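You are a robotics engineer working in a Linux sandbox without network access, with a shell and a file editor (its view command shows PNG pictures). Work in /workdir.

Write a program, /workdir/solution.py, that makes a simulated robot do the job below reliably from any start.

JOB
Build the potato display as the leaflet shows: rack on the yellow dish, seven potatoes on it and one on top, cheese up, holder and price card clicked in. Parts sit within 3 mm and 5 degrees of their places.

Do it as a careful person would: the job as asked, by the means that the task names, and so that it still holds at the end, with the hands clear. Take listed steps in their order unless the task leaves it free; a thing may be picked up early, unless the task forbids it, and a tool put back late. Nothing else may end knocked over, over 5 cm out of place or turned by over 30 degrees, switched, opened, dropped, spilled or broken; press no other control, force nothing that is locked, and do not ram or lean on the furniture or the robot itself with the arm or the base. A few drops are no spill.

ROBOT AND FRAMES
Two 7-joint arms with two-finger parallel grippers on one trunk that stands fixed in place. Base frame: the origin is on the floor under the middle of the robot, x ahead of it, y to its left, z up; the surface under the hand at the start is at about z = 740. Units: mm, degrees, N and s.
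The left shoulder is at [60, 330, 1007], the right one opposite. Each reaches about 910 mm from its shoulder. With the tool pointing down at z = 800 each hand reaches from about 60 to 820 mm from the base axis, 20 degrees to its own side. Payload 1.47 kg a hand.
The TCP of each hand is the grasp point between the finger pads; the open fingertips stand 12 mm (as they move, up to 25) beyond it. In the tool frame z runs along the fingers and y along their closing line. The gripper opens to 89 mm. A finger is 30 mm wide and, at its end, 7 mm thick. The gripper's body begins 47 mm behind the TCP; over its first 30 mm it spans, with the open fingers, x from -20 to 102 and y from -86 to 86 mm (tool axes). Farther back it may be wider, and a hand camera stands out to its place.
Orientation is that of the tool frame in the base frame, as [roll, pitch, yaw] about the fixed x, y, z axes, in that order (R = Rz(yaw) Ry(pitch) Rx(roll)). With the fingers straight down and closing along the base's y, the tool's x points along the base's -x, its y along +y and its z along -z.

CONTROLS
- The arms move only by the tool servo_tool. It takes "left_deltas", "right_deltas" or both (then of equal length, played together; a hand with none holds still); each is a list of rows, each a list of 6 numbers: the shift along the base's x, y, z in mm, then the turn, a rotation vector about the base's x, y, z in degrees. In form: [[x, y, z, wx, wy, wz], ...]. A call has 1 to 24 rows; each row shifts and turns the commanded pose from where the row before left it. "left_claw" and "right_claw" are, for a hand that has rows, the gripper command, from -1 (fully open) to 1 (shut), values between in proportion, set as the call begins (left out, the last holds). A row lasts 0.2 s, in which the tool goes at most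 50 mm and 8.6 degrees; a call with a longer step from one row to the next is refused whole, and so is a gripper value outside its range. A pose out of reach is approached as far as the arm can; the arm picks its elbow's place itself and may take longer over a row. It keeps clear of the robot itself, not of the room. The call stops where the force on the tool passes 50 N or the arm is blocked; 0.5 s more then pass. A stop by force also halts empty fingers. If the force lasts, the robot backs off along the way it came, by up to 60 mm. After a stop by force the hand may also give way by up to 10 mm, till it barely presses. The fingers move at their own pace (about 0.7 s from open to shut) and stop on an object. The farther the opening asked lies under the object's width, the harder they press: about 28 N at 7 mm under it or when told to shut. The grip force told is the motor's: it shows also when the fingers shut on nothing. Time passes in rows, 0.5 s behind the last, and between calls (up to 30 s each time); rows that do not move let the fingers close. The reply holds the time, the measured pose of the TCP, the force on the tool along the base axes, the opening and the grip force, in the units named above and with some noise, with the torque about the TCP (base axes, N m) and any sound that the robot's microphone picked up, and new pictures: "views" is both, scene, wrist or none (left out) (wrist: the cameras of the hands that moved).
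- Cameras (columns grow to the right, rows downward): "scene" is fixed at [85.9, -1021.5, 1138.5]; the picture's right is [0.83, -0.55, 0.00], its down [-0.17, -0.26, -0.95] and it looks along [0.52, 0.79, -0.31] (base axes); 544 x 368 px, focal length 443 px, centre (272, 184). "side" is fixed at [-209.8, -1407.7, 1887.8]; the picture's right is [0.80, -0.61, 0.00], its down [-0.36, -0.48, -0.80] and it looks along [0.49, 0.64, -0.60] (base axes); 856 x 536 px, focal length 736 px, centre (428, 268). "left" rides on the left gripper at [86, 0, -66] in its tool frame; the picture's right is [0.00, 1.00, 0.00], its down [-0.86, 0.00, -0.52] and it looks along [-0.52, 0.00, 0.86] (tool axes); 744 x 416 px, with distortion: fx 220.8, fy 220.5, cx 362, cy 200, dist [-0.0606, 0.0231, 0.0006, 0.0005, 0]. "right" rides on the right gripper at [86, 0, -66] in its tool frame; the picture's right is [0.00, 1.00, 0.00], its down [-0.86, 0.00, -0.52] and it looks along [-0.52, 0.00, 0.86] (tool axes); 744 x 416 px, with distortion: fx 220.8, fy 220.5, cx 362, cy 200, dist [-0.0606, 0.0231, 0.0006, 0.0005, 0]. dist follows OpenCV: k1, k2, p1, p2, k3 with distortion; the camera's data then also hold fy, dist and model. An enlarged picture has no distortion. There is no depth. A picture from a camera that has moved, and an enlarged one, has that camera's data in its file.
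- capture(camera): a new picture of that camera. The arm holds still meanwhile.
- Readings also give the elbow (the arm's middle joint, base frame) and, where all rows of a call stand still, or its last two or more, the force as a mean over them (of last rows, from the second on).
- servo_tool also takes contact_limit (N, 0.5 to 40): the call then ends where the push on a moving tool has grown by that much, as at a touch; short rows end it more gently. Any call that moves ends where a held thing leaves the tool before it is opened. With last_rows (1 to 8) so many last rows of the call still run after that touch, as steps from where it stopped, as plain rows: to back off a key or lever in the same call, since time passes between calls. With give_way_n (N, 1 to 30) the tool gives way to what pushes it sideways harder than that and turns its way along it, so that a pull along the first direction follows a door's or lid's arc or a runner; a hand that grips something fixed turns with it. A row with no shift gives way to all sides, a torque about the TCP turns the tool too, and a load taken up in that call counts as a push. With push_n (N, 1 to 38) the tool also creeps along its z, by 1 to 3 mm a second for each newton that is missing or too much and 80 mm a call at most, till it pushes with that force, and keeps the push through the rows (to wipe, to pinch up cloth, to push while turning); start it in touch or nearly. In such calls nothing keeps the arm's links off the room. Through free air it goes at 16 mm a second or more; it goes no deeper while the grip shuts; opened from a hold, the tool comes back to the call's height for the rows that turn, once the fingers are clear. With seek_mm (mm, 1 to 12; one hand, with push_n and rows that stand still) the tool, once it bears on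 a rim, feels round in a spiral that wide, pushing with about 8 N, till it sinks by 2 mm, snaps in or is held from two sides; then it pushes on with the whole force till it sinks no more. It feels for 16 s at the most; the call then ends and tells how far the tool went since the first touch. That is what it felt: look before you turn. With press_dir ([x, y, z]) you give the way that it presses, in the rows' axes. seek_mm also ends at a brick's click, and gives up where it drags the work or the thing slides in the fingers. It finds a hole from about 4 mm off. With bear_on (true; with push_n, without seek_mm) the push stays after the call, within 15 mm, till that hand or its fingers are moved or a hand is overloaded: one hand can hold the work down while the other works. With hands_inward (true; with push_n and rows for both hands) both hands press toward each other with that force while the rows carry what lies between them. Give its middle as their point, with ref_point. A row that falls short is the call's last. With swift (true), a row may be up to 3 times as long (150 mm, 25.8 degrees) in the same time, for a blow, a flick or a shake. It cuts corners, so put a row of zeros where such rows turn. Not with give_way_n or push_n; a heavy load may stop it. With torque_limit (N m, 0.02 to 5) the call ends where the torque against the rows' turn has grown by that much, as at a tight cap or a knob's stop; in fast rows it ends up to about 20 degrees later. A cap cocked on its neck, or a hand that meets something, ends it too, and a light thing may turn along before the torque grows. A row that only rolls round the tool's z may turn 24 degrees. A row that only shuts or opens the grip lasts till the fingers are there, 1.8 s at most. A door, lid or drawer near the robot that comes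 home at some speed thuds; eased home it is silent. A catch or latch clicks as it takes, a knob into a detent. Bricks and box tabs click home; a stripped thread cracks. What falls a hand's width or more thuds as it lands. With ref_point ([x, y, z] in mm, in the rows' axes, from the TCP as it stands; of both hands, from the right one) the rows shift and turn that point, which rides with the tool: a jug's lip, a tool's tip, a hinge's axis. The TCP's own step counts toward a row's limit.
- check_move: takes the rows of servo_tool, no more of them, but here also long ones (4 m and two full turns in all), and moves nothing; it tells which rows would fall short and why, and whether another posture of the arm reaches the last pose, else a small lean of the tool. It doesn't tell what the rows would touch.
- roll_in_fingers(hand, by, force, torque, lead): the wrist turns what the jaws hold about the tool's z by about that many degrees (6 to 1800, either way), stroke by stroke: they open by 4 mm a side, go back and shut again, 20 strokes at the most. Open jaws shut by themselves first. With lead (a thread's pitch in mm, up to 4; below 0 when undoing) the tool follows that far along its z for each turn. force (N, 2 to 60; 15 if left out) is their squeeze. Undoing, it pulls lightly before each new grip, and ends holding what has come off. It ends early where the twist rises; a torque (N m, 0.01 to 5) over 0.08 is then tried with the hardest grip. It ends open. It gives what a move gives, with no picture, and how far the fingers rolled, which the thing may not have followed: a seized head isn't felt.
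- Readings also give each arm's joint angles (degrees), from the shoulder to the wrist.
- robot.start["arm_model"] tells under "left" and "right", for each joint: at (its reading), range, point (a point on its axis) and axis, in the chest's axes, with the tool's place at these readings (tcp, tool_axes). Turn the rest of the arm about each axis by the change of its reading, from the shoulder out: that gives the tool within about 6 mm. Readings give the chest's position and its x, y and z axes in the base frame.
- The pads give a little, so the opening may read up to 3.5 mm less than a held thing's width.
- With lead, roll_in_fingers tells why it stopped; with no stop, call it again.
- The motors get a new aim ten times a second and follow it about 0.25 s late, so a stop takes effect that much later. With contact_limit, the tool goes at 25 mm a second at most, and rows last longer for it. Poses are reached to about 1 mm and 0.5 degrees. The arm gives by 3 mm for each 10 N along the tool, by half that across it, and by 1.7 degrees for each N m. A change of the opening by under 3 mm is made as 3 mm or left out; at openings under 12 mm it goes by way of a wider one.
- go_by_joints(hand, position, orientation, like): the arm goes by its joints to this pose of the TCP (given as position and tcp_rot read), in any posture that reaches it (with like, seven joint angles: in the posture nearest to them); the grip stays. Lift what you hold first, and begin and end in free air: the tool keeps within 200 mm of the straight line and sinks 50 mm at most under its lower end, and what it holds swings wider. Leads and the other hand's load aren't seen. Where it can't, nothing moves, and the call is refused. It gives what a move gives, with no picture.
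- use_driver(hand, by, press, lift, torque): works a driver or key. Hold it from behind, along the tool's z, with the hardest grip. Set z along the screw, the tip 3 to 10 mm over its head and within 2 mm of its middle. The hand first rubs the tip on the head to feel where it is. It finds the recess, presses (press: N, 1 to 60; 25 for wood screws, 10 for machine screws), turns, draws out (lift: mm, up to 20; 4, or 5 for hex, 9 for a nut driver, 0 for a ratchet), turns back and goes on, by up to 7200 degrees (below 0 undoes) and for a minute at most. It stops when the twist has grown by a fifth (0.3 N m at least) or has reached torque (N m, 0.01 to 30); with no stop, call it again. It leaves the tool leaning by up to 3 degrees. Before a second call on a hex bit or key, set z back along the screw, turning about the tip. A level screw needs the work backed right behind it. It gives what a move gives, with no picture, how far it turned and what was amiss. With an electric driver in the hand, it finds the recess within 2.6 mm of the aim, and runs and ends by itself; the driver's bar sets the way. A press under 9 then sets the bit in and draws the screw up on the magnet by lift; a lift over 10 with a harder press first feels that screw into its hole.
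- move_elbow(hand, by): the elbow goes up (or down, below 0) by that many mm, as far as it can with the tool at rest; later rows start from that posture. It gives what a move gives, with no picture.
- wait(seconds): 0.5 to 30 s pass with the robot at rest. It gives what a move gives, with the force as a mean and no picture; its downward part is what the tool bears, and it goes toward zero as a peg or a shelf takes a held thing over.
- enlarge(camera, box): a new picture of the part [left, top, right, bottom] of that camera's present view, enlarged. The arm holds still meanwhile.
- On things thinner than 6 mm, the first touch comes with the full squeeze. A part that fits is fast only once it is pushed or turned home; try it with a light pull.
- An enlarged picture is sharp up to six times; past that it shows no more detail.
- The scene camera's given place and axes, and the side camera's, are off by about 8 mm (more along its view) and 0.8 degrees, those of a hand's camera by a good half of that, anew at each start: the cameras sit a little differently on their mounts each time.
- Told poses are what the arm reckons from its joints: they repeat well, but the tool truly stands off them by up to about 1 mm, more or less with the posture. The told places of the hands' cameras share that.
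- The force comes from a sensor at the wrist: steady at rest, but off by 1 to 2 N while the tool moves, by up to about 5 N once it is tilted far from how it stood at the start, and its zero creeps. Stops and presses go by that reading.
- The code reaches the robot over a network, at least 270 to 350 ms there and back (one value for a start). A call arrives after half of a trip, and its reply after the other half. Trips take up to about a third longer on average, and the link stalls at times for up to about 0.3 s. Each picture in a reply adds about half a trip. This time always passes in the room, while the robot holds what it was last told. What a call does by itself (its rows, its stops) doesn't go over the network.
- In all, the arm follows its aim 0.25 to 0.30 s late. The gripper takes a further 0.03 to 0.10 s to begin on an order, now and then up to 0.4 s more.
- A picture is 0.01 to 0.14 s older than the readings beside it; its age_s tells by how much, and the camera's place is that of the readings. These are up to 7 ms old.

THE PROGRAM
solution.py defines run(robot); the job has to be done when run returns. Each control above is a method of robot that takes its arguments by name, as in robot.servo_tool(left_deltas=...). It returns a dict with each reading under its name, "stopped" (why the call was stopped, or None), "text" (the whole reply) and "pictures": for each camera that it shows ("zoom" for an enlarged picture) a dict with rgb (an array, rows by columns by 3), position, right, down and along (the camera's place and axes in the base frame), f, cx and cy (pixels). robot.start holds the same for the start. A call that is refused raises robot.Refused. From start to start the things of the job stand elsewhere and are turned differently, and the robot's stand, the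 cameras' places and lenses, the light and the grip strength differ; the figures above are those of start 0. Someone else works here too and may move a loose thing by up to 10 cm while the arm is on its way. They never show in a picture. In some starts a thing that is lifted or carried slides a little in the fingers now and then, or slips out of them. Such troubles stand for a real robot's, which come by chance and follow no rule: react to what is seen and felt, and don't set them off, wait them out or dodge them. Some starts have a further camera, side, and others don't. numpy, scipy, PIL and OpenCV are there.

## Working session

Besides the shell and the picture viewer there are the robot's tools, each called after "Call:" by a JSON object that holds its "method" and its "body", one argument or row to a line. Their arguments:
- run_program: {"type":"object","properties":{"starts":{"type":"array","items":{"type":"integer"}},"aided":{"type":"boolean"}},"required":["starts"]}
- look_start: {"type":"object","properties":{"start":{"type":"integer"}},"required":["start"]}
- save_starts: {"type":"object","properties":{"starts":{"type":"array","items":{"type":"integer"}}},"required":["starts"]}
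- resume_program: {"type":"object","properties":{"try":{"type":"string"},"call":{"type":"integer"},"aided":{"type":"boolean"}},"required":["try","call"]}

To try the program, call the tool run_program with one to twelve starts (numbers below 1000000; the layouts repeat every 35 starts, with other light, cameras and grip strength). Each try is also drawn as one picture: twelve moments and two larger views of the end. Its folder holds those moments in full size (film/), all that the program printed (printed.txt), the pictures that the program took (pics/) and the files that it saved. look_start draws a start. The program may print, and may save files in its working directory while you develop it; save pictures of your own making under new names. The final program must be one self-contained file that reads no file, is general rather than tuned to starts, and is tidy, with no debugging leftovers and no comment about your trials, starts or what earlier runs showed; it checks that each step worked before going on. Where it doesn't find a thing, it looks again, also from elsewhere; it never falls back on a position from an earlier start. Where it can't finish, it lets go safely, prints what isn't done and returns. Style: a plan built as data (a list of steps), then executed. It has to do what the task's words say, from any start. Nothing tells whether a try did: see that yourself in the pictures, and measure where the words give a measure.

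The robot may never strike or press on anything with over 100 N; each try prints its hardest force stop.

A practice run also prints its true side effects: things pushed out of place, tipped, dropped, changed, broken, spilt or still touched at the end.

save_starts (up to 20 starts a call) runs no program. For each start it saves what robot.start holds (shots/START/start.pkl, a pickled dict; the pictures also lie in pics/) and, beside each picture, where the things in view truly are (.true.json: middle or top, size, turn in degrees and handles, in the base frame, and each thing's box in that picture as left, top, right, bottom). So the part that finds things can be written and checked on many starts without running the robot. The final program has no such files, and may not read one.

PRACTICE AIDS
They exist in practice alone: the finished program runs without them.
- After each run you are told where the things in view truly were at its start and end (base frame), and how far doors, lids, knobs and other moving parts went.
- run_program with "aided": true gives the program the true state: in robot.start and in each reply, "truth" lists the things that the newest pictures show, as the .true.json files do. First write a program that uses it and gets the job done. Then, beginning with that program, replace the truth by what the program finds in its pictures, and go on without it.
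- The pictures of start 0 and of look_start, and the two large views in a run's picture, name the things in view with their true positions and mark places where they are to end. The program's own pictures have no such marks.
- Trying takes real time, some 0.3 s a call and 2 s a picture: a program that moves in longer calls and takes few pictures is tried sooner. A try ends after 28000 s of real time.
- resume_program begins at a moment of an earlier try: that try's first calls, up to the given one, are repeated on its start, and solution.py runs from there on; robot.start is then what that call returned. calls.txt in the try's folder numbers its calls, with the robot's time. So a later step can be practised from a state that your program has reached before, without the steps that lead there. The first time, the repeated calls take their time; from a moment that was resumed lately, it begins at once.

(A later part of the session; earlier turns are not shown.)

```bash
cd /workdir/dev; cat p6_job.py
```

```text
# ---------------------------------------------------------------- the job

class Job:
    """What is known of the table, and for each step of the plan a way to do it and a way to check it."""

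    def __init__(self, robot):
        self.left, self.right = Hand(robot, 'left'), Hand(robot, 'right')
        self.height = 935
        self.dish = self.rack = self.rack_in_dish = self.block = self.holder = self.card = self.found = None
        self.dish_home = self.block_home = self.table_edge = None
        self.tray, self.rack_trim = None, np.zeros(2)
        self.calibrated, self.begun, self.filled, self.clicked = set(), set(), set(), set()
        self.clutter, self.missed, self.fallen, self.doubts = [], [], {}, collections.Counter()
        self.attempt = 0

    def close_enough(self, pose, place, shift, angle):
        """Whether a part sits on its place; the bounds widen a little with each attempt."""
        slack = 1 + 0.2 * min(self.attempt, 4)
        return pose is not None and apart(pose, place) < shift * slack and angle_between(pose, place) < angle * slack

    def last_look(self, name, shown):
        """Breaks off where a last look misses a thing; if it is found there again and again, touch has to tell."""
        self.doubts[name] += not shown
        need(shown or self.doubts[name] > 2, f'the {name} is not where it was')

    def park(self, hand):
        if apart(hand.aim, PARKING[hand.name]) > 5:
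            hand.travel(PARKING[hand.name], self.height, width=None if hand.holds else OPEN)
        if hand.twist > 35 and not hand.holds:
            with contextlib.suppress(hand.robot.Refused):
                hand.swing(hand.pose)

    def make_ready(self, hand):
        """Gets the other hand out of the way, and this arm out of a twisted posture."""
        self.park(self.left if hand is self.right else self.right)
        if hand.twist > 70 and not hand.holds:
            self.park(hand)

    # ---- looking for things

    def look_from(self, pose):
        """Brings the right hand to a viewpoint, no lower than clears the display."""
        self.make_ready(self.right)
        self.right.travel(self.right.aloft(pose, self.height), self.height)

    def candidates(self, known, spot, farthest, nearest=330):
        """Where a thing was last seen, and then where wide pictures from several viewpoints suggest that it is."""
        def in_bounds(x, y):
            return x > nearest and y < self.tray[1, 3] and norm((x, y) - self.right.shoulder[:2]) < farthest

        if known is not None:
            yield known
        for eye, tilt in VIEWPOINTS:
            self.look_from(self.right.eye_at(eye, 0, tilt))
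            poses = [pose for pose in spot(self.right.picture()) if in_bounds(*pose[:2, 3])]
            yield from [pose for k, pose in enumerate(poses) if all(apart(pose, other) > 30 for other in poses[:k])][:2]

    def overhead(self, pose, height, half):
        self.look_from(self.right.eye_over(pose[:3, 3], height))
        return self.right.close_up(pose[:3, 3], half)

    def find_dish(self):
        """Measures the dish from above and returns the picture."""
        for guess in self.candidates(self.dish, spot_dish, 790):
            for _ in range(3):
                view = self.overhead(guess, 310, 165)
                dish = see_dish(view, guess)
                if dish is None:
                    break
                if apart(dish, guess) < 12:
                    self.dish = dish
                    return view
                guess = dish
        raise Trouble('the dish is not to be seen')

    def find_rack_on_dish(self):
        """The rack as it lies on the dish, or None."""
        view, rack = self.find_dish(), None
        if self.rack_in_dish is not None:
            rack = see_rack(view, nearby(self.dish @ self.rack_in_dish, x=(4, 2), y=(4, 2)), count_cells=False)
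        if rack is None:
            rack = see_rack(view, nearby(self.dish @ RACK_SEAT, x=(12, 2), y=(12, 2), yaw=(6, 1.5)))
        if rack is None or rack[2, 3] < RIM_Z - 15:
            return None
        self.rack, self.rack_in_dish = rack, inv(self.dish) @ rack
        return rack

    def confirm_rack(self, view, free=AXES, model=RACK):
        """Measures the rack again in a picture; it must not have moved."""
        rack = see_rack(view, nearby(self.rack, x=(4, 2), y=(4, 2)), free, False, model)
        need(rack is not None and apart(rack, self.rack) < 3 and angle_between(rack, self.rack) < 2.5,
             'the rack is not where it was')
        self.rack = rack

    def find_loose_rack(self):
        """The rack on the table or, if it has been taken up before, askew on the dish."""
        for height in (RACK_Z, RIM_Z + 4) if 'rack' in self.begun else (RACK_Z,):
            for guess in self.candidates(None, lambda view: spot_rack(view, height), 790):
                rack = see_lying_rack(self.overhead(guess, 330, 185), guess)
                if rack is not None:
                    self.table_edge = self.table_edge or rack[1, 3] - 140
                    return rack
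        raise Trouble('the rack is not to be seen')

    def find_block(self):
        """Measures the block from above and returns the picture."""
        for guess in self.candidates(self.block, spot_block, 990):
            self.look_from(self.right.eye_at(apply(guess, (0, -120, 360)), 0, 30))
            view = self.right.close_up(shifted(guess, z=35)[:3, 3], 135)
            block = see_block(view, guess)
            if block is not None:
                self.block = block
                return view
        raise Trouble('the block is not to be seen')

    def potato_near(self, hand, guess, radius=30):
        return see_potato(hand.close_up(guess[:3, 3], radius + 20), any_way_up(guess), radius)[0]

    def near_leaflet(self, points):
        """Whether any of the points comes near the leaflet that leans behind the tray."""
        return (points[:, 0] - self.tray[0, 3] - 0.35 * (points[:, 2] - 827)).max() > 180

    def fallen_potato(self, hand, blob):
        """The ways that a yellow thing may lie: on its side if its cheese shows from any side, else face down."""
        for facing in hand.bearing(blob) + np.array([150, 90, 30, -30, -90, -150]):
            poses = [hand.eye_on(blob[:3, 3], 270, facing, tilt) for tilt in (-8, 0, 10, 20)]
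            poses = [pose for pose in poses
                     if hand.stretch(pose) < REACH and not self.near_leaflet(apply(pose, CAMERA_CORNERS))]
            if poses:
                hand.travel(poses[0], poses[0][2, 3])
                guesses = (tipped(blob, tilt, facing + np.arange(-45, 46, 15)) for tilt in (74, 90, 50))
                potato = see_potato(hand.close_up(blob[:3, 3] - (0, 0, 15), 50), guesses, 25)[0]
                if potato is not None:
                    return [potato]
        hand.travel(hand.eye_over(blob[:3, 3], 230), self.height)
        return see_face_down(hand.close_up(blob[:3, 3] - (0, 0, 28), 60), blob)

    def misses(self, pose):
        """How often the fingers have failed to take a potato there."""
        return sum(apart(pose, other) < 25 for other in self.missed)

    def neighbours(self, hand, blob, blobs):
        """What lies round a yellow thing; those close by are measured, or else taken to fill a circle."""
        others = []
        for other in (other for other in blobs if other is not blob):
            seen = self.potato_near(hand, other) if apart(other, blob) < 80 else other
            others += [seen] if seen is not None and tilt_of(seen) < 15 else [other, other @ level(0, 0, 0, 90)]
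        return others

    def spare_among(self, hand, blobs):
        """The potatoes among yellow things, the easy ones first, each with what lies round it."""
        def bother(blob):
            crowding = sum(apart(other, blob) < 80 for other in blobs)
            return self.misses(blob), crowding, norm(blob[:3, 3] - self.right.shoulder)

        doubtful = []
        for blob in sorted(blobs, key=bother):
            potato = self.potato_near(hand, blob)
            if potato is None or not stands(potato):
                doubtful.append(blob)
            elif potato[2, 3] < blob[2, 3] + 45:
                yield potato, self.neighbours(hand, blob, blobs)
        for blob in doubtful:
            hand = min(self.left, self.right, key=lambda hand: hand.stretch(blob @ tool((0, 0, 0), 0)))
            self.make_ready(hand)
            ways = self.fallen_potato(hand, blob)
            others = self.neighbours(hand, blob, blobs) if ways else []
            yield from ((potato, others) for potato in ways)

    def yellow_things(self, hand, eye, tilt):
        """What may be potatoes beside the dish, as seen from one viewpoint."""
        self.make_ready(hand)
        hand.travel(hand.eye_at(eye, 0, tilt), self.height, width=OPEN)
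        return [blob for blob in spot_potatoes(hand.picture(), POTATO_Z)
                if norm(blob[:2, 3] - eye[:2]) < 380 and not self.behind_dish(blob, eye)
                and (self.block is None or apart(blob, self.block) > 135)]

    def behind_dish(self, blob, eye):
        """Whether the line of sight to a yellow thing meets the dish or what lies on it."""
        if self.dish is None:
            return False
        part = (RIM_Z + 45 - blob[2, 3]) / (eye[2] - blob[2, 3])
        return beyond_rim(self.dish, line(blob[:3, 3], blob[:3, 3] + part * (eye - blob[:3, 3]), 4)).min() < 5

    def tray_known(self):
        return self.tray is not None

    def look_for_tray(self):
        blobs = self.yellow_things(self.left, LOOKOUTS[self.attempt % len(LOOKOUTS)], 31)
        self.tray = need(find_tray([blob for blob in blobs if 300 < blob[0, 3] < 790]), 'the potatoes are not to be seen')

    def loose_potatoes(self):
        """Potatoes beside the dish, from one viewpoint after another."""
        def in_bounds(blob):
            x, y = blob[:2, 3] - self.tray[:2, 3]
            return -345 < x < 170 and -560 < y < 220

        views = [(self.left, apply(self.tray, eye), 18) for eye in TRAY_VIEWS]
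        views += [(self.right, *view) for view in VIEWPOINTS]
        for count, (hand, eye, tilt) in enumerate(views):
            blobs = list(filter(in_bounds, self.yellow_things(hand, eye, tilt)))
            self.clutter = blobs + (self.clutter if count else [])
            yield from self.spare_among(hand, blobs)

    def stray_potatoes(self):
        """Potatoes on the rack that fill no place, beginning with one that has just missed its own."""
        seated = [self.place(other) for other in self.filled]
        if self.found is not None:
            yield self.found, seated
        blobs = [blob for blob in spot_potatoes(self.find_dish(), self.place('middle')[2, 3])
                 if beyond_rim(self.dish, blob[:3, 3]) < 0 and all(apart(blob, place) > 30 for place in seated)]
        for potato, others in self.spare_among(self.right, blobs):
            yield potato, others + seated

    # ---- the cameras

    def camera_known(self, name):
        return name in self.calibrated

    def calibrate(self, name):
        """Finds how a hand's camera sits on its mount by looking at one potato from five sides."""
        def viewpoints(potato):
            return [hand.eye_on(potato[:3, 3], distance, hand.bearing(potato) / 2 + facing, tilt) @ level(0, side, 0)
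                    for facing, tilt, distance, side in CALIBRATION_VIEWS]

        hand, bound = self.left if name == 'left' else self.right, REACH + 40 + 15 * self.attempt
        suitable = (upright(potato, POTATO_Z) for potato, _ in self.loose_potatoes()
                    if tilt_of(potato) < 10 and max(map(hand.stretch, viewpoints(potato))) < bound)
        potato = need(next(itertools.islice(suitable, self.attempt // 2, None), None), 'no potato is within reach')
        self.make_ready(hand)
        sightings = []
        for pose in viewpoints(potato):
            hand.travel(hand.in_reach(pose), 900 if sightings else self.height)
            view = hand.close_up(potato[:3, 3], 55)
            seen, points, pixels = see_potato(view, [any_way_round(potato)], 35)
            if seen is not None:
                potato = upright(seen, POTATO_Z)
                sightings.append((view, points, pixels))
        need(len(sightings) >= 4, 'the potato was not seen from enough sides')
        mount, misfit = solve_mount(sightings, potato)
        need(misfit < 0.3, 'the pictures of the potato disagree')
        hand.mount = mount
        self.calibrated.add(name)

    # ---- the dish and the rack

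    def card_tilts(self, rack):
        """The tilts of the hand with which it can bring the card to the holder of a rack."""
        seat = shifted(rack @ HOLDER_SEAT @ CARD_SEAT, z=22)
        return [tilt for tilt in (25, 35, 45, 55) if self.right.stretch(card_grip(seat, tilt)) <= REACH + 3]

    def within_reach(self, dish):
        """Whether the right hand reaches every place of the display with the dish at a pose."""
        rack = dish @ RACK_SEAT
        hovers = [rack @ tool((x, y, z + 40), 0) for x, y, z in PLACES.values()]
        return bool(self.card_tilts(rack)) and all(self.right.stretch(hover) <= REACH + 8 for hover in hovers)

    def dish_in_reach(self):
        self.find_dish()
        return self.within_reach(self.dish)

    def draw_dish(self):
        """Hooks two fingertips into the dish and draws it toward the robot."""
        hand, dish = self.right, self.dish
        self.dish_home = dish if self.dish_home is None else self.dish_home
        ways = (way for way in range(0, 200, 2) if self.within_reach(dish @ level(0, 3 - way, 0)))
        way = need(next(ways, None), 'the dish is too far off')
        hook = dish @ tool((0, -90, -14), 90)
        hand.travel(shifted(hook, z=45), self.height, width=50)
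        need(hand.push(hook, 5, 8), 'the fingers met the dish on their way in')
        need(hand.push(dish @ tool((0, -HOOK_REACH - way, -14), 90), 5, 25), 'the dish sticks')
        self.dish = dish @ level(0, -way, 0)
        hand.go(self.dish @ tool((0, -90, -14), 90), step=10)
        hand.rise(self.height, width=OPEN)

    def rack_sits(self):
        self.found = self.find_rack_on_dish() if 'rack' in self.begun else None
        return self.close_enough(self.found, self.dish @ RACK_SEAT, 1.0, 1.0) and self.found[2, 3] < self.dish[2, 3] + 6.5

    def choose_tab(self, rack, seat):
        """The tab and the side to hold the rack by, so that the arm is at ease at both ends of the way."""
        def strain(choice):
            grips = [shifted(tab_grip(pose, *choice), z=40) for pose in (rack, seat)]
            return sum(max(0, self.right.stretch(grip) - 600) * 3 + 0.05 * self.right.stretch(grip)
                       + max(0, self.right.wrist_turn(grip) - 130) for grip in grips)

        return sorted(itertools.product((1, -1), (1, -1)), key=strain)[self.attempt // 3 % 2]

    def slide_clear(self, rack):
        """Moves a rack on the table out from under the dish's rim, so that it can be lifted."""
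< truncated lines 293-694 >
...(4):
            hand.pause()
            view = self.watch_sign()
            bar = self.bar_in(view, BAR, BAR_FRONT)
            card = see_card_at_bar(view, bar, hand.slid((26, 2), (15, 3)), 0)
            hand.seen_holding(None if card is None else self.holder @ inv(bar) @ card, 'card')
            hover = shifted(hand.carrying_to(seat), z=depth + 15)
            lined_up = apart(hand.pose @ hand.load, seat) < 0.6 and angle_between(hand.pose, hover) < 0.8
            hand.settle(hover)
            if lined_up:
                break

    def card_sits(self):
        if 'card' not in self.begun or self.right.holds:
            return False
        view = self.watch_sign()
        bar = self.bar_in(view, BAR_FRONT, BAR)
        card = see_card_at_bar(view, bar, nearby(bar @ CARD_SEAT, x=(4, 2), z=(12, 2), pitch=(6, 3)), 18)
        self.card = None if card is None else self.holder @ inv(bar) @ card
        return self.is_home('card', self.card, self.card_seat(), 2.5, 3)

    def take_card(self, card):
        """Takes a standing card by its upper edge; if it stands in the block, after a last look at that."""
        hand = self.right
        grip = card_grip(card, self.card_tilt(card)[0])
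        hand.travel(shifted(grip, z=35), self.height, width=24)
        if card[2, 3] < BLOCK_Z:
            view = hand.picture()
            edges = block_model(view, self.block)
            look = view, edges[edges[:, 0] < 0], woodiness
            block = see_outline([look], nearby(self.block, x=(9, 3), y=(9, 3)), FLAT, gap=3, least=0.3)
            self.last_look('block', block is not None and apart(block, self.block) < 8)
        hand.settle(shifted(grip, z=25))
        need(hand.push(grip, 5, 4), 'the fingers met the card on their way down')
        hand.take(card, 0.8, 3.5, 'card')

    def bring_card(self):
        """Takes the card from the block, or from where it has fallen, and carries it over the holder."""
        hand = self.right
        if not hand.holds:
            standing = see_standing_card(self.find_block(), self.block)
            if (standing is None or tilt_of(standing) > 1) and self.find_fallen('card'):
                self.pick_up_card()
            else:
                self.take_card(need(standing, 'the card is not to be seen'))
                hand.go(shifted(hand.aim, z=45), step=8)
        above = shifted(self.card_seat(), z=30)
        if apart(hand.aim @ hand.load, above) > 60:
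            besides = [hand.carrying_to(above @ level(130, -back, 0)) for back in range(0, 121, 30)]
            beside = hand.easiest(besides, REACH - 10)
            hand.rise(beside[2, 3], step=25)
            hand.go(beside, step=30)
        hand.go(hand.carrying_to(above), step=20)

    def set_card(self):
        """Clicks the card into the holder; one that already stands in the slot is taken there."""
        if self.card is None or self.right.holds:
            self.bring_card()
        else:
            self.take_card(self.card)
        self.height = 1045
        self.click_in('card', self.card_seat, self.line_up_card, BAR[1][2] - CARD_SEAT[2, 3], 10)
        self.leave_card()

    def leave_card(self):
        hand = self.right
        hand.let_go(30)
        hand.go(shifted(hand.aim, *self.holder[:3, :3] @ (50, -5, 40)), step=15)
        hand.let_go(OPEN)

    def plumb(self):
        """The pose of a holder that stands upright in the socket."""
        return upright(self.rack) @ level(*SOCKET[:2], 0)

    def sign_upright(self):
        need(self.find_rack_on_dish(), 'the rack is not seen on the dish')
        hand, bar = self.right, apply(self.plumb(), (0, 0, BAR[1][2]))
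        eye = bar + (0, 0, 230 + 15 * self.attempt)
        self.look_from(hand.easiest([hand.eye_at(eye, 0, tilt) for tilt in (10, 20, 30)]))
        self.card = need(see_sign(hand.close_up(bar, 62), self.plumb()), 'the sign is not to be seen') @ CARD_SEAT
        return self.close_enough(self.card, self.plumb() @ CARD_SEAT, 1.6, 3.5)

    def straighten_sign(self):
        """Takes the card again and eases the holder, which has some play in its socket, upright."""
        self.take_card(self.card)
        self.right.push(self.right.carrying_to(self.plumb() @ CARD_SEAT), 0.5, 3)
        self.leave_card()

    # ---- a holder or card that has fallen

    def find_fallen(self, name):
        """Whether the holder or the card is found lying on the table; the search begins where it was last left."""
        def spot(view):
            poses = spot_holder(view) if name == 'holder' else spot_cards(view, self.block)
            return [pose for pose in poses
                    if beyond_rim(self.dish, pose[:3, 3]) > 0 and pose[1, 3] > self.right_bound() - 160]

        see = see_lying_holder if name == 'holder' else see_lying_card
        for guess in self.candidates(self.fallen.get(name), spot, 920, 215):
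            self.fallen[name] = see(self.overhead(guess, 330, 110), guess, self.block)
            if self.fallen[name] is not None:
                self.block_home = self.block if self.block_home is None else self.block_home
                return True
        return False

    def room_on_table(self, pose):
        """How much room the right hand has with its fingertips down on the table; below zero where it cannot go."""
        hand, fingers = self.right, apply(pose, list(itertools.product((-15, 15), (-24, 0, 24), (25, 10))))
        balls = np.r_[self.display(), placed(self.block, BLOCK_BALLS)]
        return min(beyond_block(self.block, fingers).min(), hand.clearance(pose, balls),
                   REACH + 8 - hand.stretch(shifted(pose, z=20)), 160 - hand.wrist_turn(pose))

    def take_lying_holder(self, grip):
        """Lowers the open fingers astride the holder till they touch, and shuts them just above that."""
        hand = self.right
        hand.travel(shifted(grip, z=self.fallen['holder'][2, 3] + 37 - TABLE_Z), self.height, width=32)
        hand.settle(hand.aim)
        need(not hand.push(shifted(grip, z=-6), 3, 3), 'the fingers do not find the table')
        hand.settle(shifted(hand.pose, z=0.8))
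        lying = upright(self.fallen['holder'], TABLE_Z + 4 + hand.pose[2, 3] - grip[2, 3])
        hand.take(lying @ HOLDER_LYING, 8, 19, 'holder')

    def pick_up_holder(self):
        """Takes a fallen holder by its neck; one that cannot be taken so is first laid where it can."""
        def room_at(lying):
            parts = apply(lying, [(-49, 0, 0), (49, 0, 0), (0, -123, 0)])
            grips = neck_grip(lying), hand.carrying_to(lying @ HOLDER_LYING)
            room = min(beyond_block(self.block, parts).min() - 10, beyond_rim(self.dish, parts).min() - 10,
                       parts[:, 1].min() - self.right_bound() + 40, *map(self.room_on_table, grips))
            strain = sum(0.05 * hand.wrist_turn(grip) + 0.1 * max(0, 380 - hand.stretch(grip)) for grip in grips)
            return min(room, 20) - strain

        hand = self.right
        for _ in range(4):
            need(self.find_fallen('holder'), 'the holder is not to be seen')
            lying = self.fallen['holder']
            if tilt_of(lying) < 5 and lying[2, 3] < TABLE_Z + 12 and self.room_on_table(neck_grip(lying)) > 5:
                self.take_lying_holder(neck_grip(lying))
                hand.source = self.block @ HOLDER_STAND
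                return
            grips = [grip for grip in lying_grips(lying) if self.room_on_table(grip) > -10]
            need(len(grips) > 0, 'the holder has fallen out of reach')
            grips.sort(key=lambda grip: -min(self.room_on_table(grip), 8))
            self.take_lying_holder(grips[self.attempt % len(grips)])
            goal = max((level(x, y, TABLE_Z + 5, yaw) for x, y in OPEN_GROUND for yaw in range(-240, 1, 20)), key=room_at)
            hand.travel(shifted(hand.carrying_to(goal @ HOLDER_LYING), z=30), 900, step=25)
            hand.push(shifted(hand.aim, z=-35), 3, 3)
            self.fallen['holder'] = goal
            hand.let_go(32)
            hand.withdraw(self.height)
        raise Trouble('the holder does not come to lie where it can be taken')

    def drag(self, spots, goals, spin=0):
        """Presses the fingertips on the first spot that it can drag to its goal; parted ones also turn the thing."""
        def feasible(stroke):
            return max(map(hand.stretch, stroke)) < REACH + 8 and self.room_along(stroke) > 5

        hand = self.right
        facing = hand.bearing(level(*spots[0]))
        manners = ((0, spin), (0, 0), (20, 0), (35, 0), (50, 0))
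        strokes = ((fingertips_on(spot, facing + aside - twirl / 2, tilt),
                    fingertips_on(goal, facing + aside + twirl / 2, tilt))
                   for spot, goal in zip(spots, goals) for tilt, twirl in manners for aside in (0, -30, 30, -60, 60))
        start, end = need(next(filter(feasible, strokes), None), 'what is to be dragged lies out of reach')
        hand.travel(shifted(start, z=25), self.height, width=20 if spin else 0)
        need(not hand.push(shifted(start, z=-10), 3, 3), 'the fingers find nothing to drag')
        end[2, 3] = hand.aim[2, 3]
        hand.follow(hand.path(end, 5, 4, (0, 0, 0)), push_n=8, press_dir=[0, 0, -1], contact_limit=20)
        hand.aim = hand.pose
        hand.withdraw(self.height)

    def drag_card(self, card, stop, spin):
        """Drags the card toward a stop; it follows most of the way and part of the turn."""
        def bother(spot):
            return 0.002 * spot @ way - min(beyond_block(self.block, spot), 50)

        way = (stop - card[:3, 3]) * (1, 1, 0)
        way *= min(1.1, 110 / norm(way))
        spots = [spot for radius in (16, 28) for spot in sorted(apply(card, ring((0, 0, 1), radius)), key=bother)]
        self.drag(spots, spots + way, np.clip(spin / 0.6, -90, 90))
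        self.fallen['card'] = shifted(card, *0.8 * way)

    def free_card(self, card):
        """Drags the block from under a card that leans on it."""
        along, uphill = apply(inv(self.block), card[:3, 3])[0], -card[:3, 2] * (1, 1, 0) / norm(card[:2, 2])
        spots = apply(self.block, [(x, 0, 0) for x in sorted(range(-100, 101, 10), key=abs) if abs(x - along) > 80])
        self.drag(spots, spots + 28 * uphill)
        self.block = shifted(self.block, *25 * uphill)
        self.find_block()

    def find_table_edge(self):
        """A pose on the table's front edge, between the robot's stand and the table's end; x points inward."""
        for eye in CORNER_VIEWS:
            self.right.travel(self.right.eye_at(eye, 0, 0), self.height, width=OPEN)
            corner = see_table_corner(self.right.close_up((*TABLE_CORNER, TABLE_Z), 260))
            if corner is not None:
                return corner @ level(0, max(52, BESIDE_STAND - corner[1, 3]), 0)
        raise Trouble('the table\'s corner is not to be seen')

    def pinch_card(self, card, tilt, edge):
        """Takes a card that juts over the table's front edge by its faces, with a level hand."""
        hand, card = self.right, upright(card, TABLE_Z + 2) @ CARD_LYING
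        grip = card_grip(card, tilt)
        foremost = apply(inv(edge) @ grip, [(15, 0, 25), (-15, 0, 25)])[:, 0].max()
        grip = shifted(grip, *edge[:3, 0] * min(0, -3 - foremost))
        upper, lower = edge @ tool((100, 0, 260), -90), grip @ level(0, 0, -30)
        hand.travel(upper, self.height, width=24)
        posture = list(hand.read('joint angles'))
        try:
            hand.swing(shifted(lower, z=200), LEVEL_POSTURE)
            hand.go(lower, step=15)
            hand.settle(lower)
            need(hand.push(grip, 4, 4), 'the fingers met something on their way to the card')
            hand.take(card, 0.8, 3.5, 'card')
            hand.source = self.block @ CARD_STAND
        finally:
            hand.withdraw(TABLE_Z + 200)
            hand.swing(upper, posture)

    def pick_up_card(self):
        """Drags a fallen card to the table's front edge, turning it on the way, and takes it there."""
        def room_at(points):
            return np.min([beyond_block(self.block, points) - 62, beyond_rim(self.dish, points) - 100,
                           points[:, 1] - rightmost, 865 - norm(points[:, :2] - hand.shoulder[:2], axis=1)], 0)

        hand, tilt, edge = self.right, min(self.card_tilts(self.rack), default=55), self.find_table_edge()
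        rightmost = min(edge[1, 3], self.right_bound()) - 20
        for _ in range(25):
            card = self.fallen['card']
            x, y, _ = apply(inv(edge), card[:3, 3])
            spin = wrap(yaw_of(edge) + 135 - tilt - yaw_of(card))
            cramped = apply(card_grip(upright(card) @ CARD_LYING, tilt), CAMERA_CORNERS)[:, 1].max() > STAND_SIDE - 12
            if tilt_of(card) > 10 and beyond_block(self.block, card[:3, 3]) < 55:
                self.free_card(card)
            elif x > 160 or abs(y) > 20 or cramped or abs(spin) > (15 if x < 60 else 8):
                lane, corners = apply(edge, (210 if x < 140 else 100, 0, 0)), apply(self.block, ROUND_BLOCK)
                self.drag_card(card, plan_route(upright(card, TABLE_Z)[:3, 3], lane, corners, room_at), spin)
            elif x > 14:
                self.drag_card(card, apply(edge, (max(10, x / 4), 0, 0)), spin)
            else:
                return self.pinch_card(card, tilt, edge)
            need(self.find_fallen('card'), 'the card is not to be seen')
        raise Trouble('the card does not come to the table\'s edge')

    # ---- ending a step

    def hands_clear(self):
        return all(not hand.holds and apart(hand.aim, PARKING[hand.name]) < 5 for hand in (self.left, self.right))

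    def clear_hands(self):
        self.recover()
        self.park(self.left)
        self.park(self.right)

    def put_back(self, hand):
        """Sets what a hand holds down where it was taken; what is fast stays where it is."""
        if not hand.is_fast():
            source = hand.carrying_to(hand.source)
            hand.travel(shifted(source, z=40), self.height)
            hand.push(shifted(source, z=-1), 3, 5)
            need(hand.pose[2, 3] < source[2, 3] + 5, 'something is in the way')
        hand.let_go(hand.load_width + 14)

    def recover(self, for_good=False):
        """Puts what is held back and raises both hands; for good, what cannot be put back is set down where it is."""
        for hand in (self.left, self.right):
            hand.ease_off()
            if hand.holds:
                with contextlib.suppress(Trouble):
                    self.put_back(hand)
            if hand.holds and for_good:
                hand.push(shifted(hand.aim, z=TABLE_Z + 25 - hand.aim[2, 3]), 5, 3)
                hand.let_go(hand.load_width + 14)
            if not hand.holds and (hand.load is not None or hand.read('width') < 10):
                hand.let_go(hand.read('width') + 20)
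            hand.withdraw(self.height)
            if not hand.holds:
                hand.let_go(OPEN)
```

```bash
cd /workdir/dev; sed -n 290,500p p6_job.py
```

```text
    def slide_clear(self, rack):
        """Moves a rack on the table out from under the dish's rim, so that it can be lifted."""
        tucked = 12 - beyond_rim(self.dish, apply(rack, RACK[:, :3])).min()
        if tucked > 0 and rack[2, 3] < RACK_Z + 5:
            away = (rack - self.dish)[:2, 3] / apart(rack, self.dish)
            self.right.go(shifted(self.right.aim, *1.4 * tucked * away, 5), step=5)

    def set_rack(self):
        """Sets the rack on the dish; after a near miss the aim is trimmed by most of that miss."""
        hand, seat, self.rack_in_dish = self.right, self.dish @ RACK_SEAT, None
        if self.found is not None and apart(self.found, seat) < 3:
            self.rack_trim += 0.8 * (seat - self.found)[:2, 3]
        seat = shifted(seat, *self.rack_trim)
        if not hand.holds:
            rack = self.find_loose_rack() if self.found is None else self.found
            grip = tab_grip(rack, *self.choose_tab(rack, seat))
            hand.travel(shifted(grip, z=40), self.height, width=30)
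            again = see_rack(hand.picture(), nearby(rack, x=(4, 2), y=(4, 2)), FLAT, count_cells=False)
            self.last_look('rack', again is not None and apart(again, rack) < 3)
            need(hand.push(grip, 5, 8), 'the fingers met the rack on their way down')
            hand.take(rack, 0.8, 3.5, 'rack')
            self.begun.add('rack')
            self.slide_clear(rack)
        centre = hand.load[:3, 3]
        near = apart(hand.source, seat) < 30 and angle_between(hand.source, seat) < 10
        height = hand.carrying_to(seat)[2, 3] + 32 if near else self.height
        hand.rise(height, step=20)
        hand.go(hand.under(hand.carrying_to(seat), height), step=30, spin=7, pivot=centre)
        hand.go(shifted(hand.carrying_to(seat), z=32), step=15, pivot=centre)
        for rise in (12, 3):
            view = hand.picture()
            self.last_look('dish', dish_still_at(view, self.dish))
            hand.seen_holding(see_rack(view, hand.slid((6, 1.5), (10, 1.25)), count_cells=False), 'rack')
            hand.settle(shifted(hand.carrying_to(seat), z=rise))
        hand.push(shifted(hand.carrying_to(seat), z=-1.5), 1, 6)
        hand.let_go(14)
        hand.rise(self.height, step=20)
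        hand.let_go(OPEN)

    # ---- the potatoes

    def place(self, name):
        return upright(self.rack) @ level(*PLACES[name])

    def potato_sits(self, name):
        self.found = None
        self.filled.discard(name)
        if name in self.begun and not self.right.holds:
            need(self.find_rack_on_dish(), 'the rack is not seen on the dish')
            potato = self.potato_near(self.right, self.place(name))
            if potato is not None and (name != 'top' or potato[2, 3] > self.place(name)[2, 3] - 15):
                self.found = potato
        if self.close_enough(self.found, self.place(name), 1.5, 2.5):
            self.filled.add(name)
        return name in self.filled

    def room_for(self, hand, pose, width, others):
        """Whether a hand reaches a pose from above and keeps clear of potatoes, dish, leaflet and pouches there."""
        plumb, half, beside_dish = tool(pose[:3, 3], facing_of(pose)), width / 2, pose[2, 3] < RIM_Z
        fingers = apply(plumb, [(x, side * (half + out), 0) for x in (-15, 0, 15) for side in (-1, 1) for out in (0, 9)])
        knuckles = apply(plumb, [(x, side * (half + 25), 0) for x in (-15, 15) for side in (-1, 1)])
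        camera = apply(pose, CAMERA_CORNERS)
        balls = ([(*apply(other, (0, 0, -20)), 32) for other in others + list(map(self.place, self.filled))]
                 + [(*point, 0) for point in apply(self.dish, DISH[::4, :3])])
        hemmed_in = beside_dish and (beyond_rim(self.dish, np.r_[knuckles, camera]).min() < 2 or self.near_leaflet(camera)
                                     or camera[:, 1].max() > self.tray[1, 3] + 215)
        return (hand.stretch(shifted(pose, z=45)) < REACH + (-15 if beside_dish else 10) and hand.wrist_turn(pose) < 160
                and clear_of(others, fingers) and hand.clearance(pose, np.array(balls)) > -12 and not hemmed_in)

    def take_potato(self, potato, grip):
        """Looks at a potato once more from just above it, and takes it."""
        hand, hold = grip.hand, tool((0, 0, 0), grip.spin, grip.tilt)
        self.make_ready(hand)
        hand.travel(shifted(stance(potato) @ hold, z=55), self.height, width=grip.width)
        if stands(potato) or (grip.spin == 0 and tilt_of(potato) < 120):
            seen = see_potato(hand.close_up(potato[:3, 3], 42), [leaning(potato)], 22)[0]
            need(seen is not None and apart(seen, potato) < 10, 'the potato is not where it was')
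            potato = seen
        hand.settle(shifted(stance(potato) @ hold, z=25 if stands(potato) else 45))
        need(hand.push(stance(potato) @ hold, 5, 6), 'the fingers met something on their way down')
        hand.take(potato, 47, grip.width - 7, 'potato')

    def free_spot(self, hand, potato, held_at, others):
        """A tool pose that sets a potato down, as upright as may be, where there is room and the right hand reaches."""
        def release(spot, facing):
            poses = (tool(spot, facing, tilt) for tilt in range(-10, 46 if tilt_of(potato) < 120 else 61, 5))
            return min(poses, key=lambda pose: tilt_of(pose @ load))

        load, facings = inv(held_at) @ potato, [0, 30, -30, 60, -60, 90, -90]
        if stands(potato):
            facings = facing_of(held_at) - wrap(yaw_of(potato), 180) + np.array([0, 180, 90, -90])
        others = others + [blob for blob in self.clutter if apart(blob, potato) > 30]
        spots = [spot for spot in apply(self.tray, [(x, y, POTATO_GRIP[2]) for x, y in FREE_SPOTS])
                 if all(norm(spot[:2] - other[:2, 3]) > 82 for other in others) and beyond_rim(self.dish, spot) > 75
                 and self.right.stretch(tool(spot + (0, 0, 45), 0)) < REACH - 20]
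        poses = (release(spot, facing) for spot in spots for facing in facings)
        return next((pose for pose in poses if self.room_for(hand, pose, 80, others)), None)

    def move_aside(self, hand, others):
        """Sets the potato in a hand down on a free spot."""
        pose = need(self.free_spot(hand, hand.source, hand.pose, others), 'there is no free spot')
        short = hand.source[2, 3] < RIM_Z and apart(pose, hand.aim) < 260 and stands(hand.source)
        hand.travel(shifted(pose, z=55), 860 if short else self.height - 20, step=30)
        hand.push(shifted(pose, z=-16), 5, 3)
        need(hand.holds, 'the potato has left the fingers')
        if hand.pose[2, 3] > pose[2, 3] + 10:
            return self.move_aside(hand, others + [level(*pose[:3, 3])])
        hand.let_go(hand.load_width + 12)
        hand.go(shifted(hand.aim, z=45), step=15)

    def goes_straight_on(self, potato, grip):
        """Whether a grip holds a potato so that it can be set on the rack."""
        return grip.hand is self.right and grip.spin % 180 == 0 and grip.tilt == 0 and tilt_of(potato) < 15

    def grips_for(self, potato, others):
        """The grips that there is room for and that lead on, less those that have failed twice."""
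        def serves(grip):
            pose = stance(potato) @ tool((0, 0, 0), grip.spin, grip.tilt)
            return self.room_for(grip.hand, pose, grip.width, others) and (
                self.goes_straight_on(potato, grip) or self.free_spot(grip.hand, potato, pose, others) is not None)

        return itertools.islice(filter(serves, potato_grips(potato, self.left, self.right)), self.misses(potato) // 2, None)

    def fetch_potato(self, name):
        """Takes a potato across its width in the right hand; one that cannot be taken so is first moved aside."""
        for _ in range(10):
            strays = self.stray_potatoes() if name in self.begun else []
            choices = ((potato, others, grip) for potato, others in itertools.chain(strays, self.loose_potatoes())
                       for grip in self.grips_for(potato, others))
            potato, others, grip = need(next(choices, None), 'no potato is to be had')
            self.found = None
            self.missed.append(potato)
            self.take_potato(potato, grip)
            self.missed.pop()
            if self.goes_straight_on(potato, grip):
                return
            self.move_aside(grip.hand, others)
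        raise Trouble('no potato comes to lie where the right hand can take it')

    def set_potato(self, name):
        """Carries a potato over its place, measures it and the rack there, and sets it down."""
        hand = self.right
        if not hand.holds:
            self.fetch_potato(name)
        self.begun.add(name)
        hand.travel(shifted(hand.carrying_to(self.place(name)), z=45), self.height - 20, step=30)
        need(hand.holds, 'the potato has left the fingers')
        self.confirm_rack(hand.picture())
        expected = hand.pose @ hand.load
        hand.seen_holding(see_potato(hand.close_up(expected[:3, 3], 38), [leaning(expected)], 14)[0], 'potato')
        need(hand.push(shifted(hand.carrying_to(self.place(name)), z=10), 5, 4), 'something lies in the potato\'s way')
        hand.settle(shifted(hand.carrying_to(self.place(name)), z=4))
        hand.push(shifted(hand.carrying_to(self.place(name)), z=-1.5), 1.5, 3)
        hand.let_go(62)
        hand.go(shifted(hand.aim, z=45), step=15)

    # ---- the block

    def card_tilt(self, card):
        """The tilt that serves best for taking a card and setting it in, and how far taking it stretches the arm."""
        tilts = self.card_tilts(self.rack) or [55]
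        return min((self.right.stretch(shifted(card_grip(card, tilt), z=50)), tilt) for tilt in tilts)[::-1]

    def handy(self, block, margin=0):
        """Whether the right hand reaches holder and card with the block at a pose."""
        holder = shifted(stem_grip(block @ HOLDER_STAND), z=50)
        return max(self.card_tilt(block @ CARD_STAND)[1], self.right.stretch(holder)) <= REACH - margin

    def block_in_reach(self):
        self.found = self.find_block()
        return self.handy(self.block, 0 if self.block_home is None else -4)

    def take_holder(self, holder, tilt=30, skew=0):
        """Takes the standing holder by its stem, after a last look at it."""
        hand, grip = self.right, stem_grip(holder, tilt, skew)
        hand.travel(past_bar(grip, skew), self.height, width=44)
        guesses = nearby(holder, x=(9, 1.5), y=(9, 1.5))
        view = hand.picture()
        seen = see_outline([(view, holder_model(view, holder, 26), lightness)], guesses, FLAT, least=0.4)
        self.last_look('holder', seen is not None and apart(seen, holder) < 6)
        need(hand.push(grip, 5, 8), 'the fingers met something on their way to the holder')
        hand.take(holder, 9, 14, 'holder')

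    def leave_holder(self, skew=0):
        """Lets go of the stem and backs out from under the bar."""
        hand = self.right
        hand.let_go(36)
        hand.go(past_bar(hand.aim, skew), step=10)
        hand.rise(self.height, step=25)
        hand.let_go(OPEN)

    def display(self):
        """Balls that cover what stands up from the rack."""
        potatoes = [(x, y, z - 18, 32) for x, y, z in map(PLACES.get, self.filled)]
        return placed(self.rack, RACK_BALLS + potatoes + ([] if self.holder is None else SIGN_BALLS))

    def room_along(self, stroke):
        """How far the right hand stays from the display along some poses, and above the first and the last."""
        display = self.display()
        above = [shifted(pose, z=rise) for pose in (stroke[0], stroke[-1]) for rise in range(40, 241, 40)]
        return min(self.right.clearance(pose, display) for pose in [*stroke, *above])

    def right_bound(self):
        """How far to the right the table is known to go, by where the rack and the block have lain."""
        return min(self.table_edge, apply(self.block, BLOCK_ENDS)[:, 1].min())

    def block_goal(self, tilt, skew):
        """Where to draw the block to; if it can be, to where the sign will leave room for shoving it back."""
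        hand, display, edge, sign = self.right, self.display(), self.right_bound(), placed(self.rack, SIGN_BALLS)
        leaving = shifted(past_bar(stem_grip(HOLDER_STAND, tilt, skew), skew), z=-13)
```

```bash
cd /workdir/dev; sed -n 500,700p p6_job.py
```

```text
        leaving = shifted(past_bar(stem_grip(HOLDER_STAND, tilt, skew), skew), z=-13)
        leaflet = max(self.tray[1, 3] - LEAFLET_SPAN, apply(self.block, BLOCK_ENDS)[:, 1].max()) + 10

        def room_at(pose):
            ends = apply(pose, BLOCK_ENDS)[:, 1]
            return min(beyond_rim(self.dish, apply(pose, BLOCK_AND_HAND[:, :3])).min(), ends.min() - edge + 40,
                       5 * (leaflet - ends.max()), hand.clearance(pose @ leaving, display) + 15)

        def serves(pose, margin, room):
            return self.handy(pose, margin) and hand.clearance(shove_on_block(hand, pose, pose)[0], sign) > room

        goals = (plan_draw(self.block, lambda pose: serves(pose, margin, room), room_at, slips)
                 for slips in (SQUARELY, ASLANT) for margin, room in ((24, 20), (24, -np.inf), (10, -np.inf)))
        return next((goal for goal in goals if goal is not None), None)

    def plan_pull(self):
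        """The tilt and skew of a grip on the holder's stem, and the block's way; a flat hand draws it only part way."""
        def stretch(block, manner=()):
            return self.right.stretch(stem_grip(block @ HOLDER_STAND, *manner))

        for manner in sorted(DRAW_GRIPS, key=lambda manner: max(REACH - 5, stretch(self.block, manner))):
            goal = self.block_goal(*manner)
            if goal is not None:
                way = arc(self.block, goal, 8)
                near = [manner != DRAW_GRIPS[0] and stretch(pose) < 590 for pose in way] + [True]
                return manner, way[:near.index(True) + 1]
        raise Trouble('there is no room to draw the block')

    def draw_block(self):
        """Draws the block nearer by the holder's stem."""
        hand, block = self.right, self.block
        (tilt, skew), way = self.plan_pull()
        holder = need(see_standing_holder(self.found, block), 'the holder is not seen in the block')
        self.take_holder(holder, tilt, skew)
        self.block_home = block if self.block_home is None else self.block_home
        grip = inv(block) @ hand.aim
        moved = hand.follow([pose @ grip for pose in way], contact_limit=15)
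        self.block = upright(hand.aim @ inv(grip), BLOCK_Z)
        self.leave_holder(skew)
        need(moved, 'the block sticks')

    def shove(self, way, width):
        """Pushes a thing with two fingertips that bear on its near side."""
        hand = self.right
        hand.travel(shifted(way[0], z=45), self.height, width=width)
        need(hand.push(way[0], 5, 6), 'the fingers met something on their way down')
        hand.follow(way[1:], contact_limit=30)
        hand.go(backed_off(hand.aim, 15, 10), step=10)
        hand.rise(self.height, width=OPEN)

    def block_back(self):
        if self.block_home is None:
            return True
        self.find_block()
        return (apart(self.block, self.block_home) < 35 + 2 * self.attempt
                and angle_between(self.block, self.block_home) < 20)

    def return_block(self):
        """Shoves the block as near to its home as lets the hand stay clear of the display, or else drags it."""
        def cost(home):
            crowding = max(0, 45 - self.room_along(shove_on_block(self.right, self.block, home)))
            return apart(home, self.block_home) + angle_between(home, self.block_home) + 4 * crowding

        home = min(nearby(self.block_home, x=(18, 18), y=(18, 18), yaw=(12, 6)), key=cost)
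        aside, ahead, _ = apply(inv(self.block), home[:3, 3])
        way = shove_on_block(self.right, self.block, home)
        if ahead > abs(aside) / 2 and self.room_along(way) > 5:
            self.shove(way, OPEN)
        else:
            home = self.block_home @ level(0, -15, 0)
            spots = drag_spots(self.block, home)
            self.drag(apply(self.block, spots), apply(home, spots))
        self.block = home

    def dish_back(self):
        return self.dish_home is None or (self.find_dish() and apart(self.dish, self.dish_home) < 35)

    def return_dish(self):
        self.shove(plan_shove(self.right, self.dish, self.dish_home, (0, -DISH_HALF - 16, -6), (30,)), 60)
        self.dish = self.dish_home

    # ---- the holder and the card

    def push_home(self, goal, force, feeling):
        """Pushes what is held down, feeling for its mouth if asked; True where it snaps in or withstands a pull."""
        hand = self.right
        if hand.push(shifted(goal, z=-5), 1.5, force) and not hand.heard_snap and hand.read('contact_force')[2] < 3:
            hand.push(shifted(goal, z=-14), 1.5, force)
        if feeling and not hand.heard_snap and hand.pose[2, 3] > goal[2, 3] + 4 and hand.holds:
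            hand.send([[0] * 6] * 2, push_n=force, seek_mm=4, press_dir=[0, 0, -1])
            hand.aim = hand.pose
        return hand.heard_snap or (hand.pose[2, 3] < goal[2, 3] + 4 and hand.is_fast())

    def click_in(self, name, seat, line_up, depth, force):
        """Clicks what is held into its seat; while it is above the mouth, the cameras line it up first."""
        hand = self.right
        hand.heard_snap = False
        self.begun.add(name)
        for attempt in range(4):
            if (hand.aim @ hand.load)[2, 3] > seat()[2, 3] + depth:
                line_up(depth)
            goal = hand.carrying_to(seat())
            if hand.heard_snap or self.push_home(goal, force, feeling=attempt > 0):
                self.clicked.add(name)
                return
            need(hand.holds, f'the {name} has left the fingers')
            hand.go(shifted(hand.aim, z=goal[2, 3] + depth + 9 - hand.aim[2, 3]), step=5)
        raise Trouble(f'the {name} does not click in')

    def is_home(self, name, pose, seat, shift, angle):
        return name in self.clicked and self.close_enough(pose, seat, shift, angle) and pose[2, 3] < seat[2, 3] + 3

    def holder_seat(self):
        return upright(self.rack) @ HOLDER_SEAT

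    def holder_sits(self):
        if 'holder' not in self.begun or self.right.holds:
            return False
        need(self.find_rack_on_dish(), 'the rack is not seen on the dish')
        seat = self.holder_seat()
        for height in (170, 240):
            self.holder = see_set_holder(self.overhead(seat @ level(0, 0, 125), height, 60), seat)
            if self.holder is not None:
                break
        return self.is_home('holder', self.holder, seat, 4, 4)

    def line_up_holder(self, depth):
        """Measures the holder in the fingers where its grey tip shows against a potato, and brings it over the socket."""
        hand = self.right
        for _ in range(3):
            hand.go(hand.carrying_to(self.place('back right') @ level(0, 6, 18)), step=15)
            expected = hand.pose @ hand.load
            wide, close = hand.picture(), hand.close_up(expected[:3, 3], 30)
            looks = [(wide, bar_model(wide, expected), blackness(wide)), (close, tip_model(close, expected), greyness)]
            hand.seen_holding(see_outline(looks, hand.slid((6, 1.5), (10, 1)), AXES, least=0.4), 'holder')
            hand.go(shifted(hand.carrying_to(self.holder_seat()), z=58), step=15)
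            hand.settle(shifted(hand.carrying_to(self.holder_seat()), z=depth + 6))
            wide, expected = hand.picture(), hand.pose @ hand.load
            self.confirm_rack(wide, FLAT, RACK_REAR)
            look = wide, bar_model(wide, expected), blackness(wide)
            again = see_outline([look], hand.slid((6, 1.5), (0, 1)), ('y', 'z'), least=0.4)
            if again is not None and norm(again[:3, 3] - expected[:3, 3]) < 1.3:
                break
            hand.go(shifted(hand.aim, z=28), step=15)

    def bring_holder(self):
        """Takes the holder from the block, or from where it has fallen, and carries it over the rack."""
        hand = self.right
        if not hand.holds:
            need(self.find_rack_on_dish(), 'the rack is not seen on the dish')
            standing = see_standing_holder(self.find_block(), self.block)
            if standing is None:
                self.pick_up_holder()
            else:
                self.take_holder(standing)
            hand.go(shifted(hand.aim, z=35), step=8)
        over = hand.carrying_to(self.place('back right'))
        hand.travel(shifted(over, z=25), over[2, 3] + 44, step=30)

    def set_holder(self):
        """Clicks the holder into the rack; one that already stands in the socket is taken there."""
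        if self.holder is None or self.right.holds:
            self.bring_holder()
        else:
            self.take_holder(self.holder)
        self.height = 990
        self.click_in('holder', self.holder_seat, self.line_up_holder, SOCKET[2], 16)
        self.leave_holder()

    def watch_sign(self):
        """A picture of the holder's bar and the card from the left hand."""
        bar = apply(self.holder, (0, 0, 150))
        toward = self.left.bearing(self.holder) + 12
        eyes = [self.left.eye_at(bar - turn('z', toward) @ (back, 0, -130), toward + 188, -15)
                for back in range(280, 540, 20)]
        pose = self.left.easiest(eyes, REACH - 30)
        if apart(self.left.aim, pose) > 10:
            if not self.right.holds:
                self.park(self.right)
            self.left.travel(pose, self.height)
        return self.left.close_up(bar, 75)

    def bar_in(self, view, *boxes):
        """The holder as the left hand sees it, going by the first shape of its bar that fits."""
        looks = ((view, holder_model(view, self.holder, 95, box), lightness) for box in boxes)
        fits = (see_outline([look], nearby(self.holder, x=(9, 1.5), z=(9, 1.5)), UPRIGHT) for look in looks)
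        return need(next((fit for fit in fits if fit is not None), None), 'the holder is not where it was')

    def card_seat(self):
        return self.holder @ CARD_SEAT

    def line_up_card(self, depth):
        """Measures the card against the bar in one picture, so that what the left arm is off drops out."""
        hand, seat = self.right, self.card_seat()
        for _ in range(4):
            hand.pause()
            view = self.watch_sign()
            bar = self.bar_in(view, BAR, BAR_FRONT)
            card = see_card_at_bar(view, bar, hand.slid((26, 2), (15, 3)), 0)
            hand.seen_holding(None if card is None else self.holder @ inv(bar) @ card, 'card')
            hover = shifted(hand.carrying_to(seat), z=depth + 15)
```

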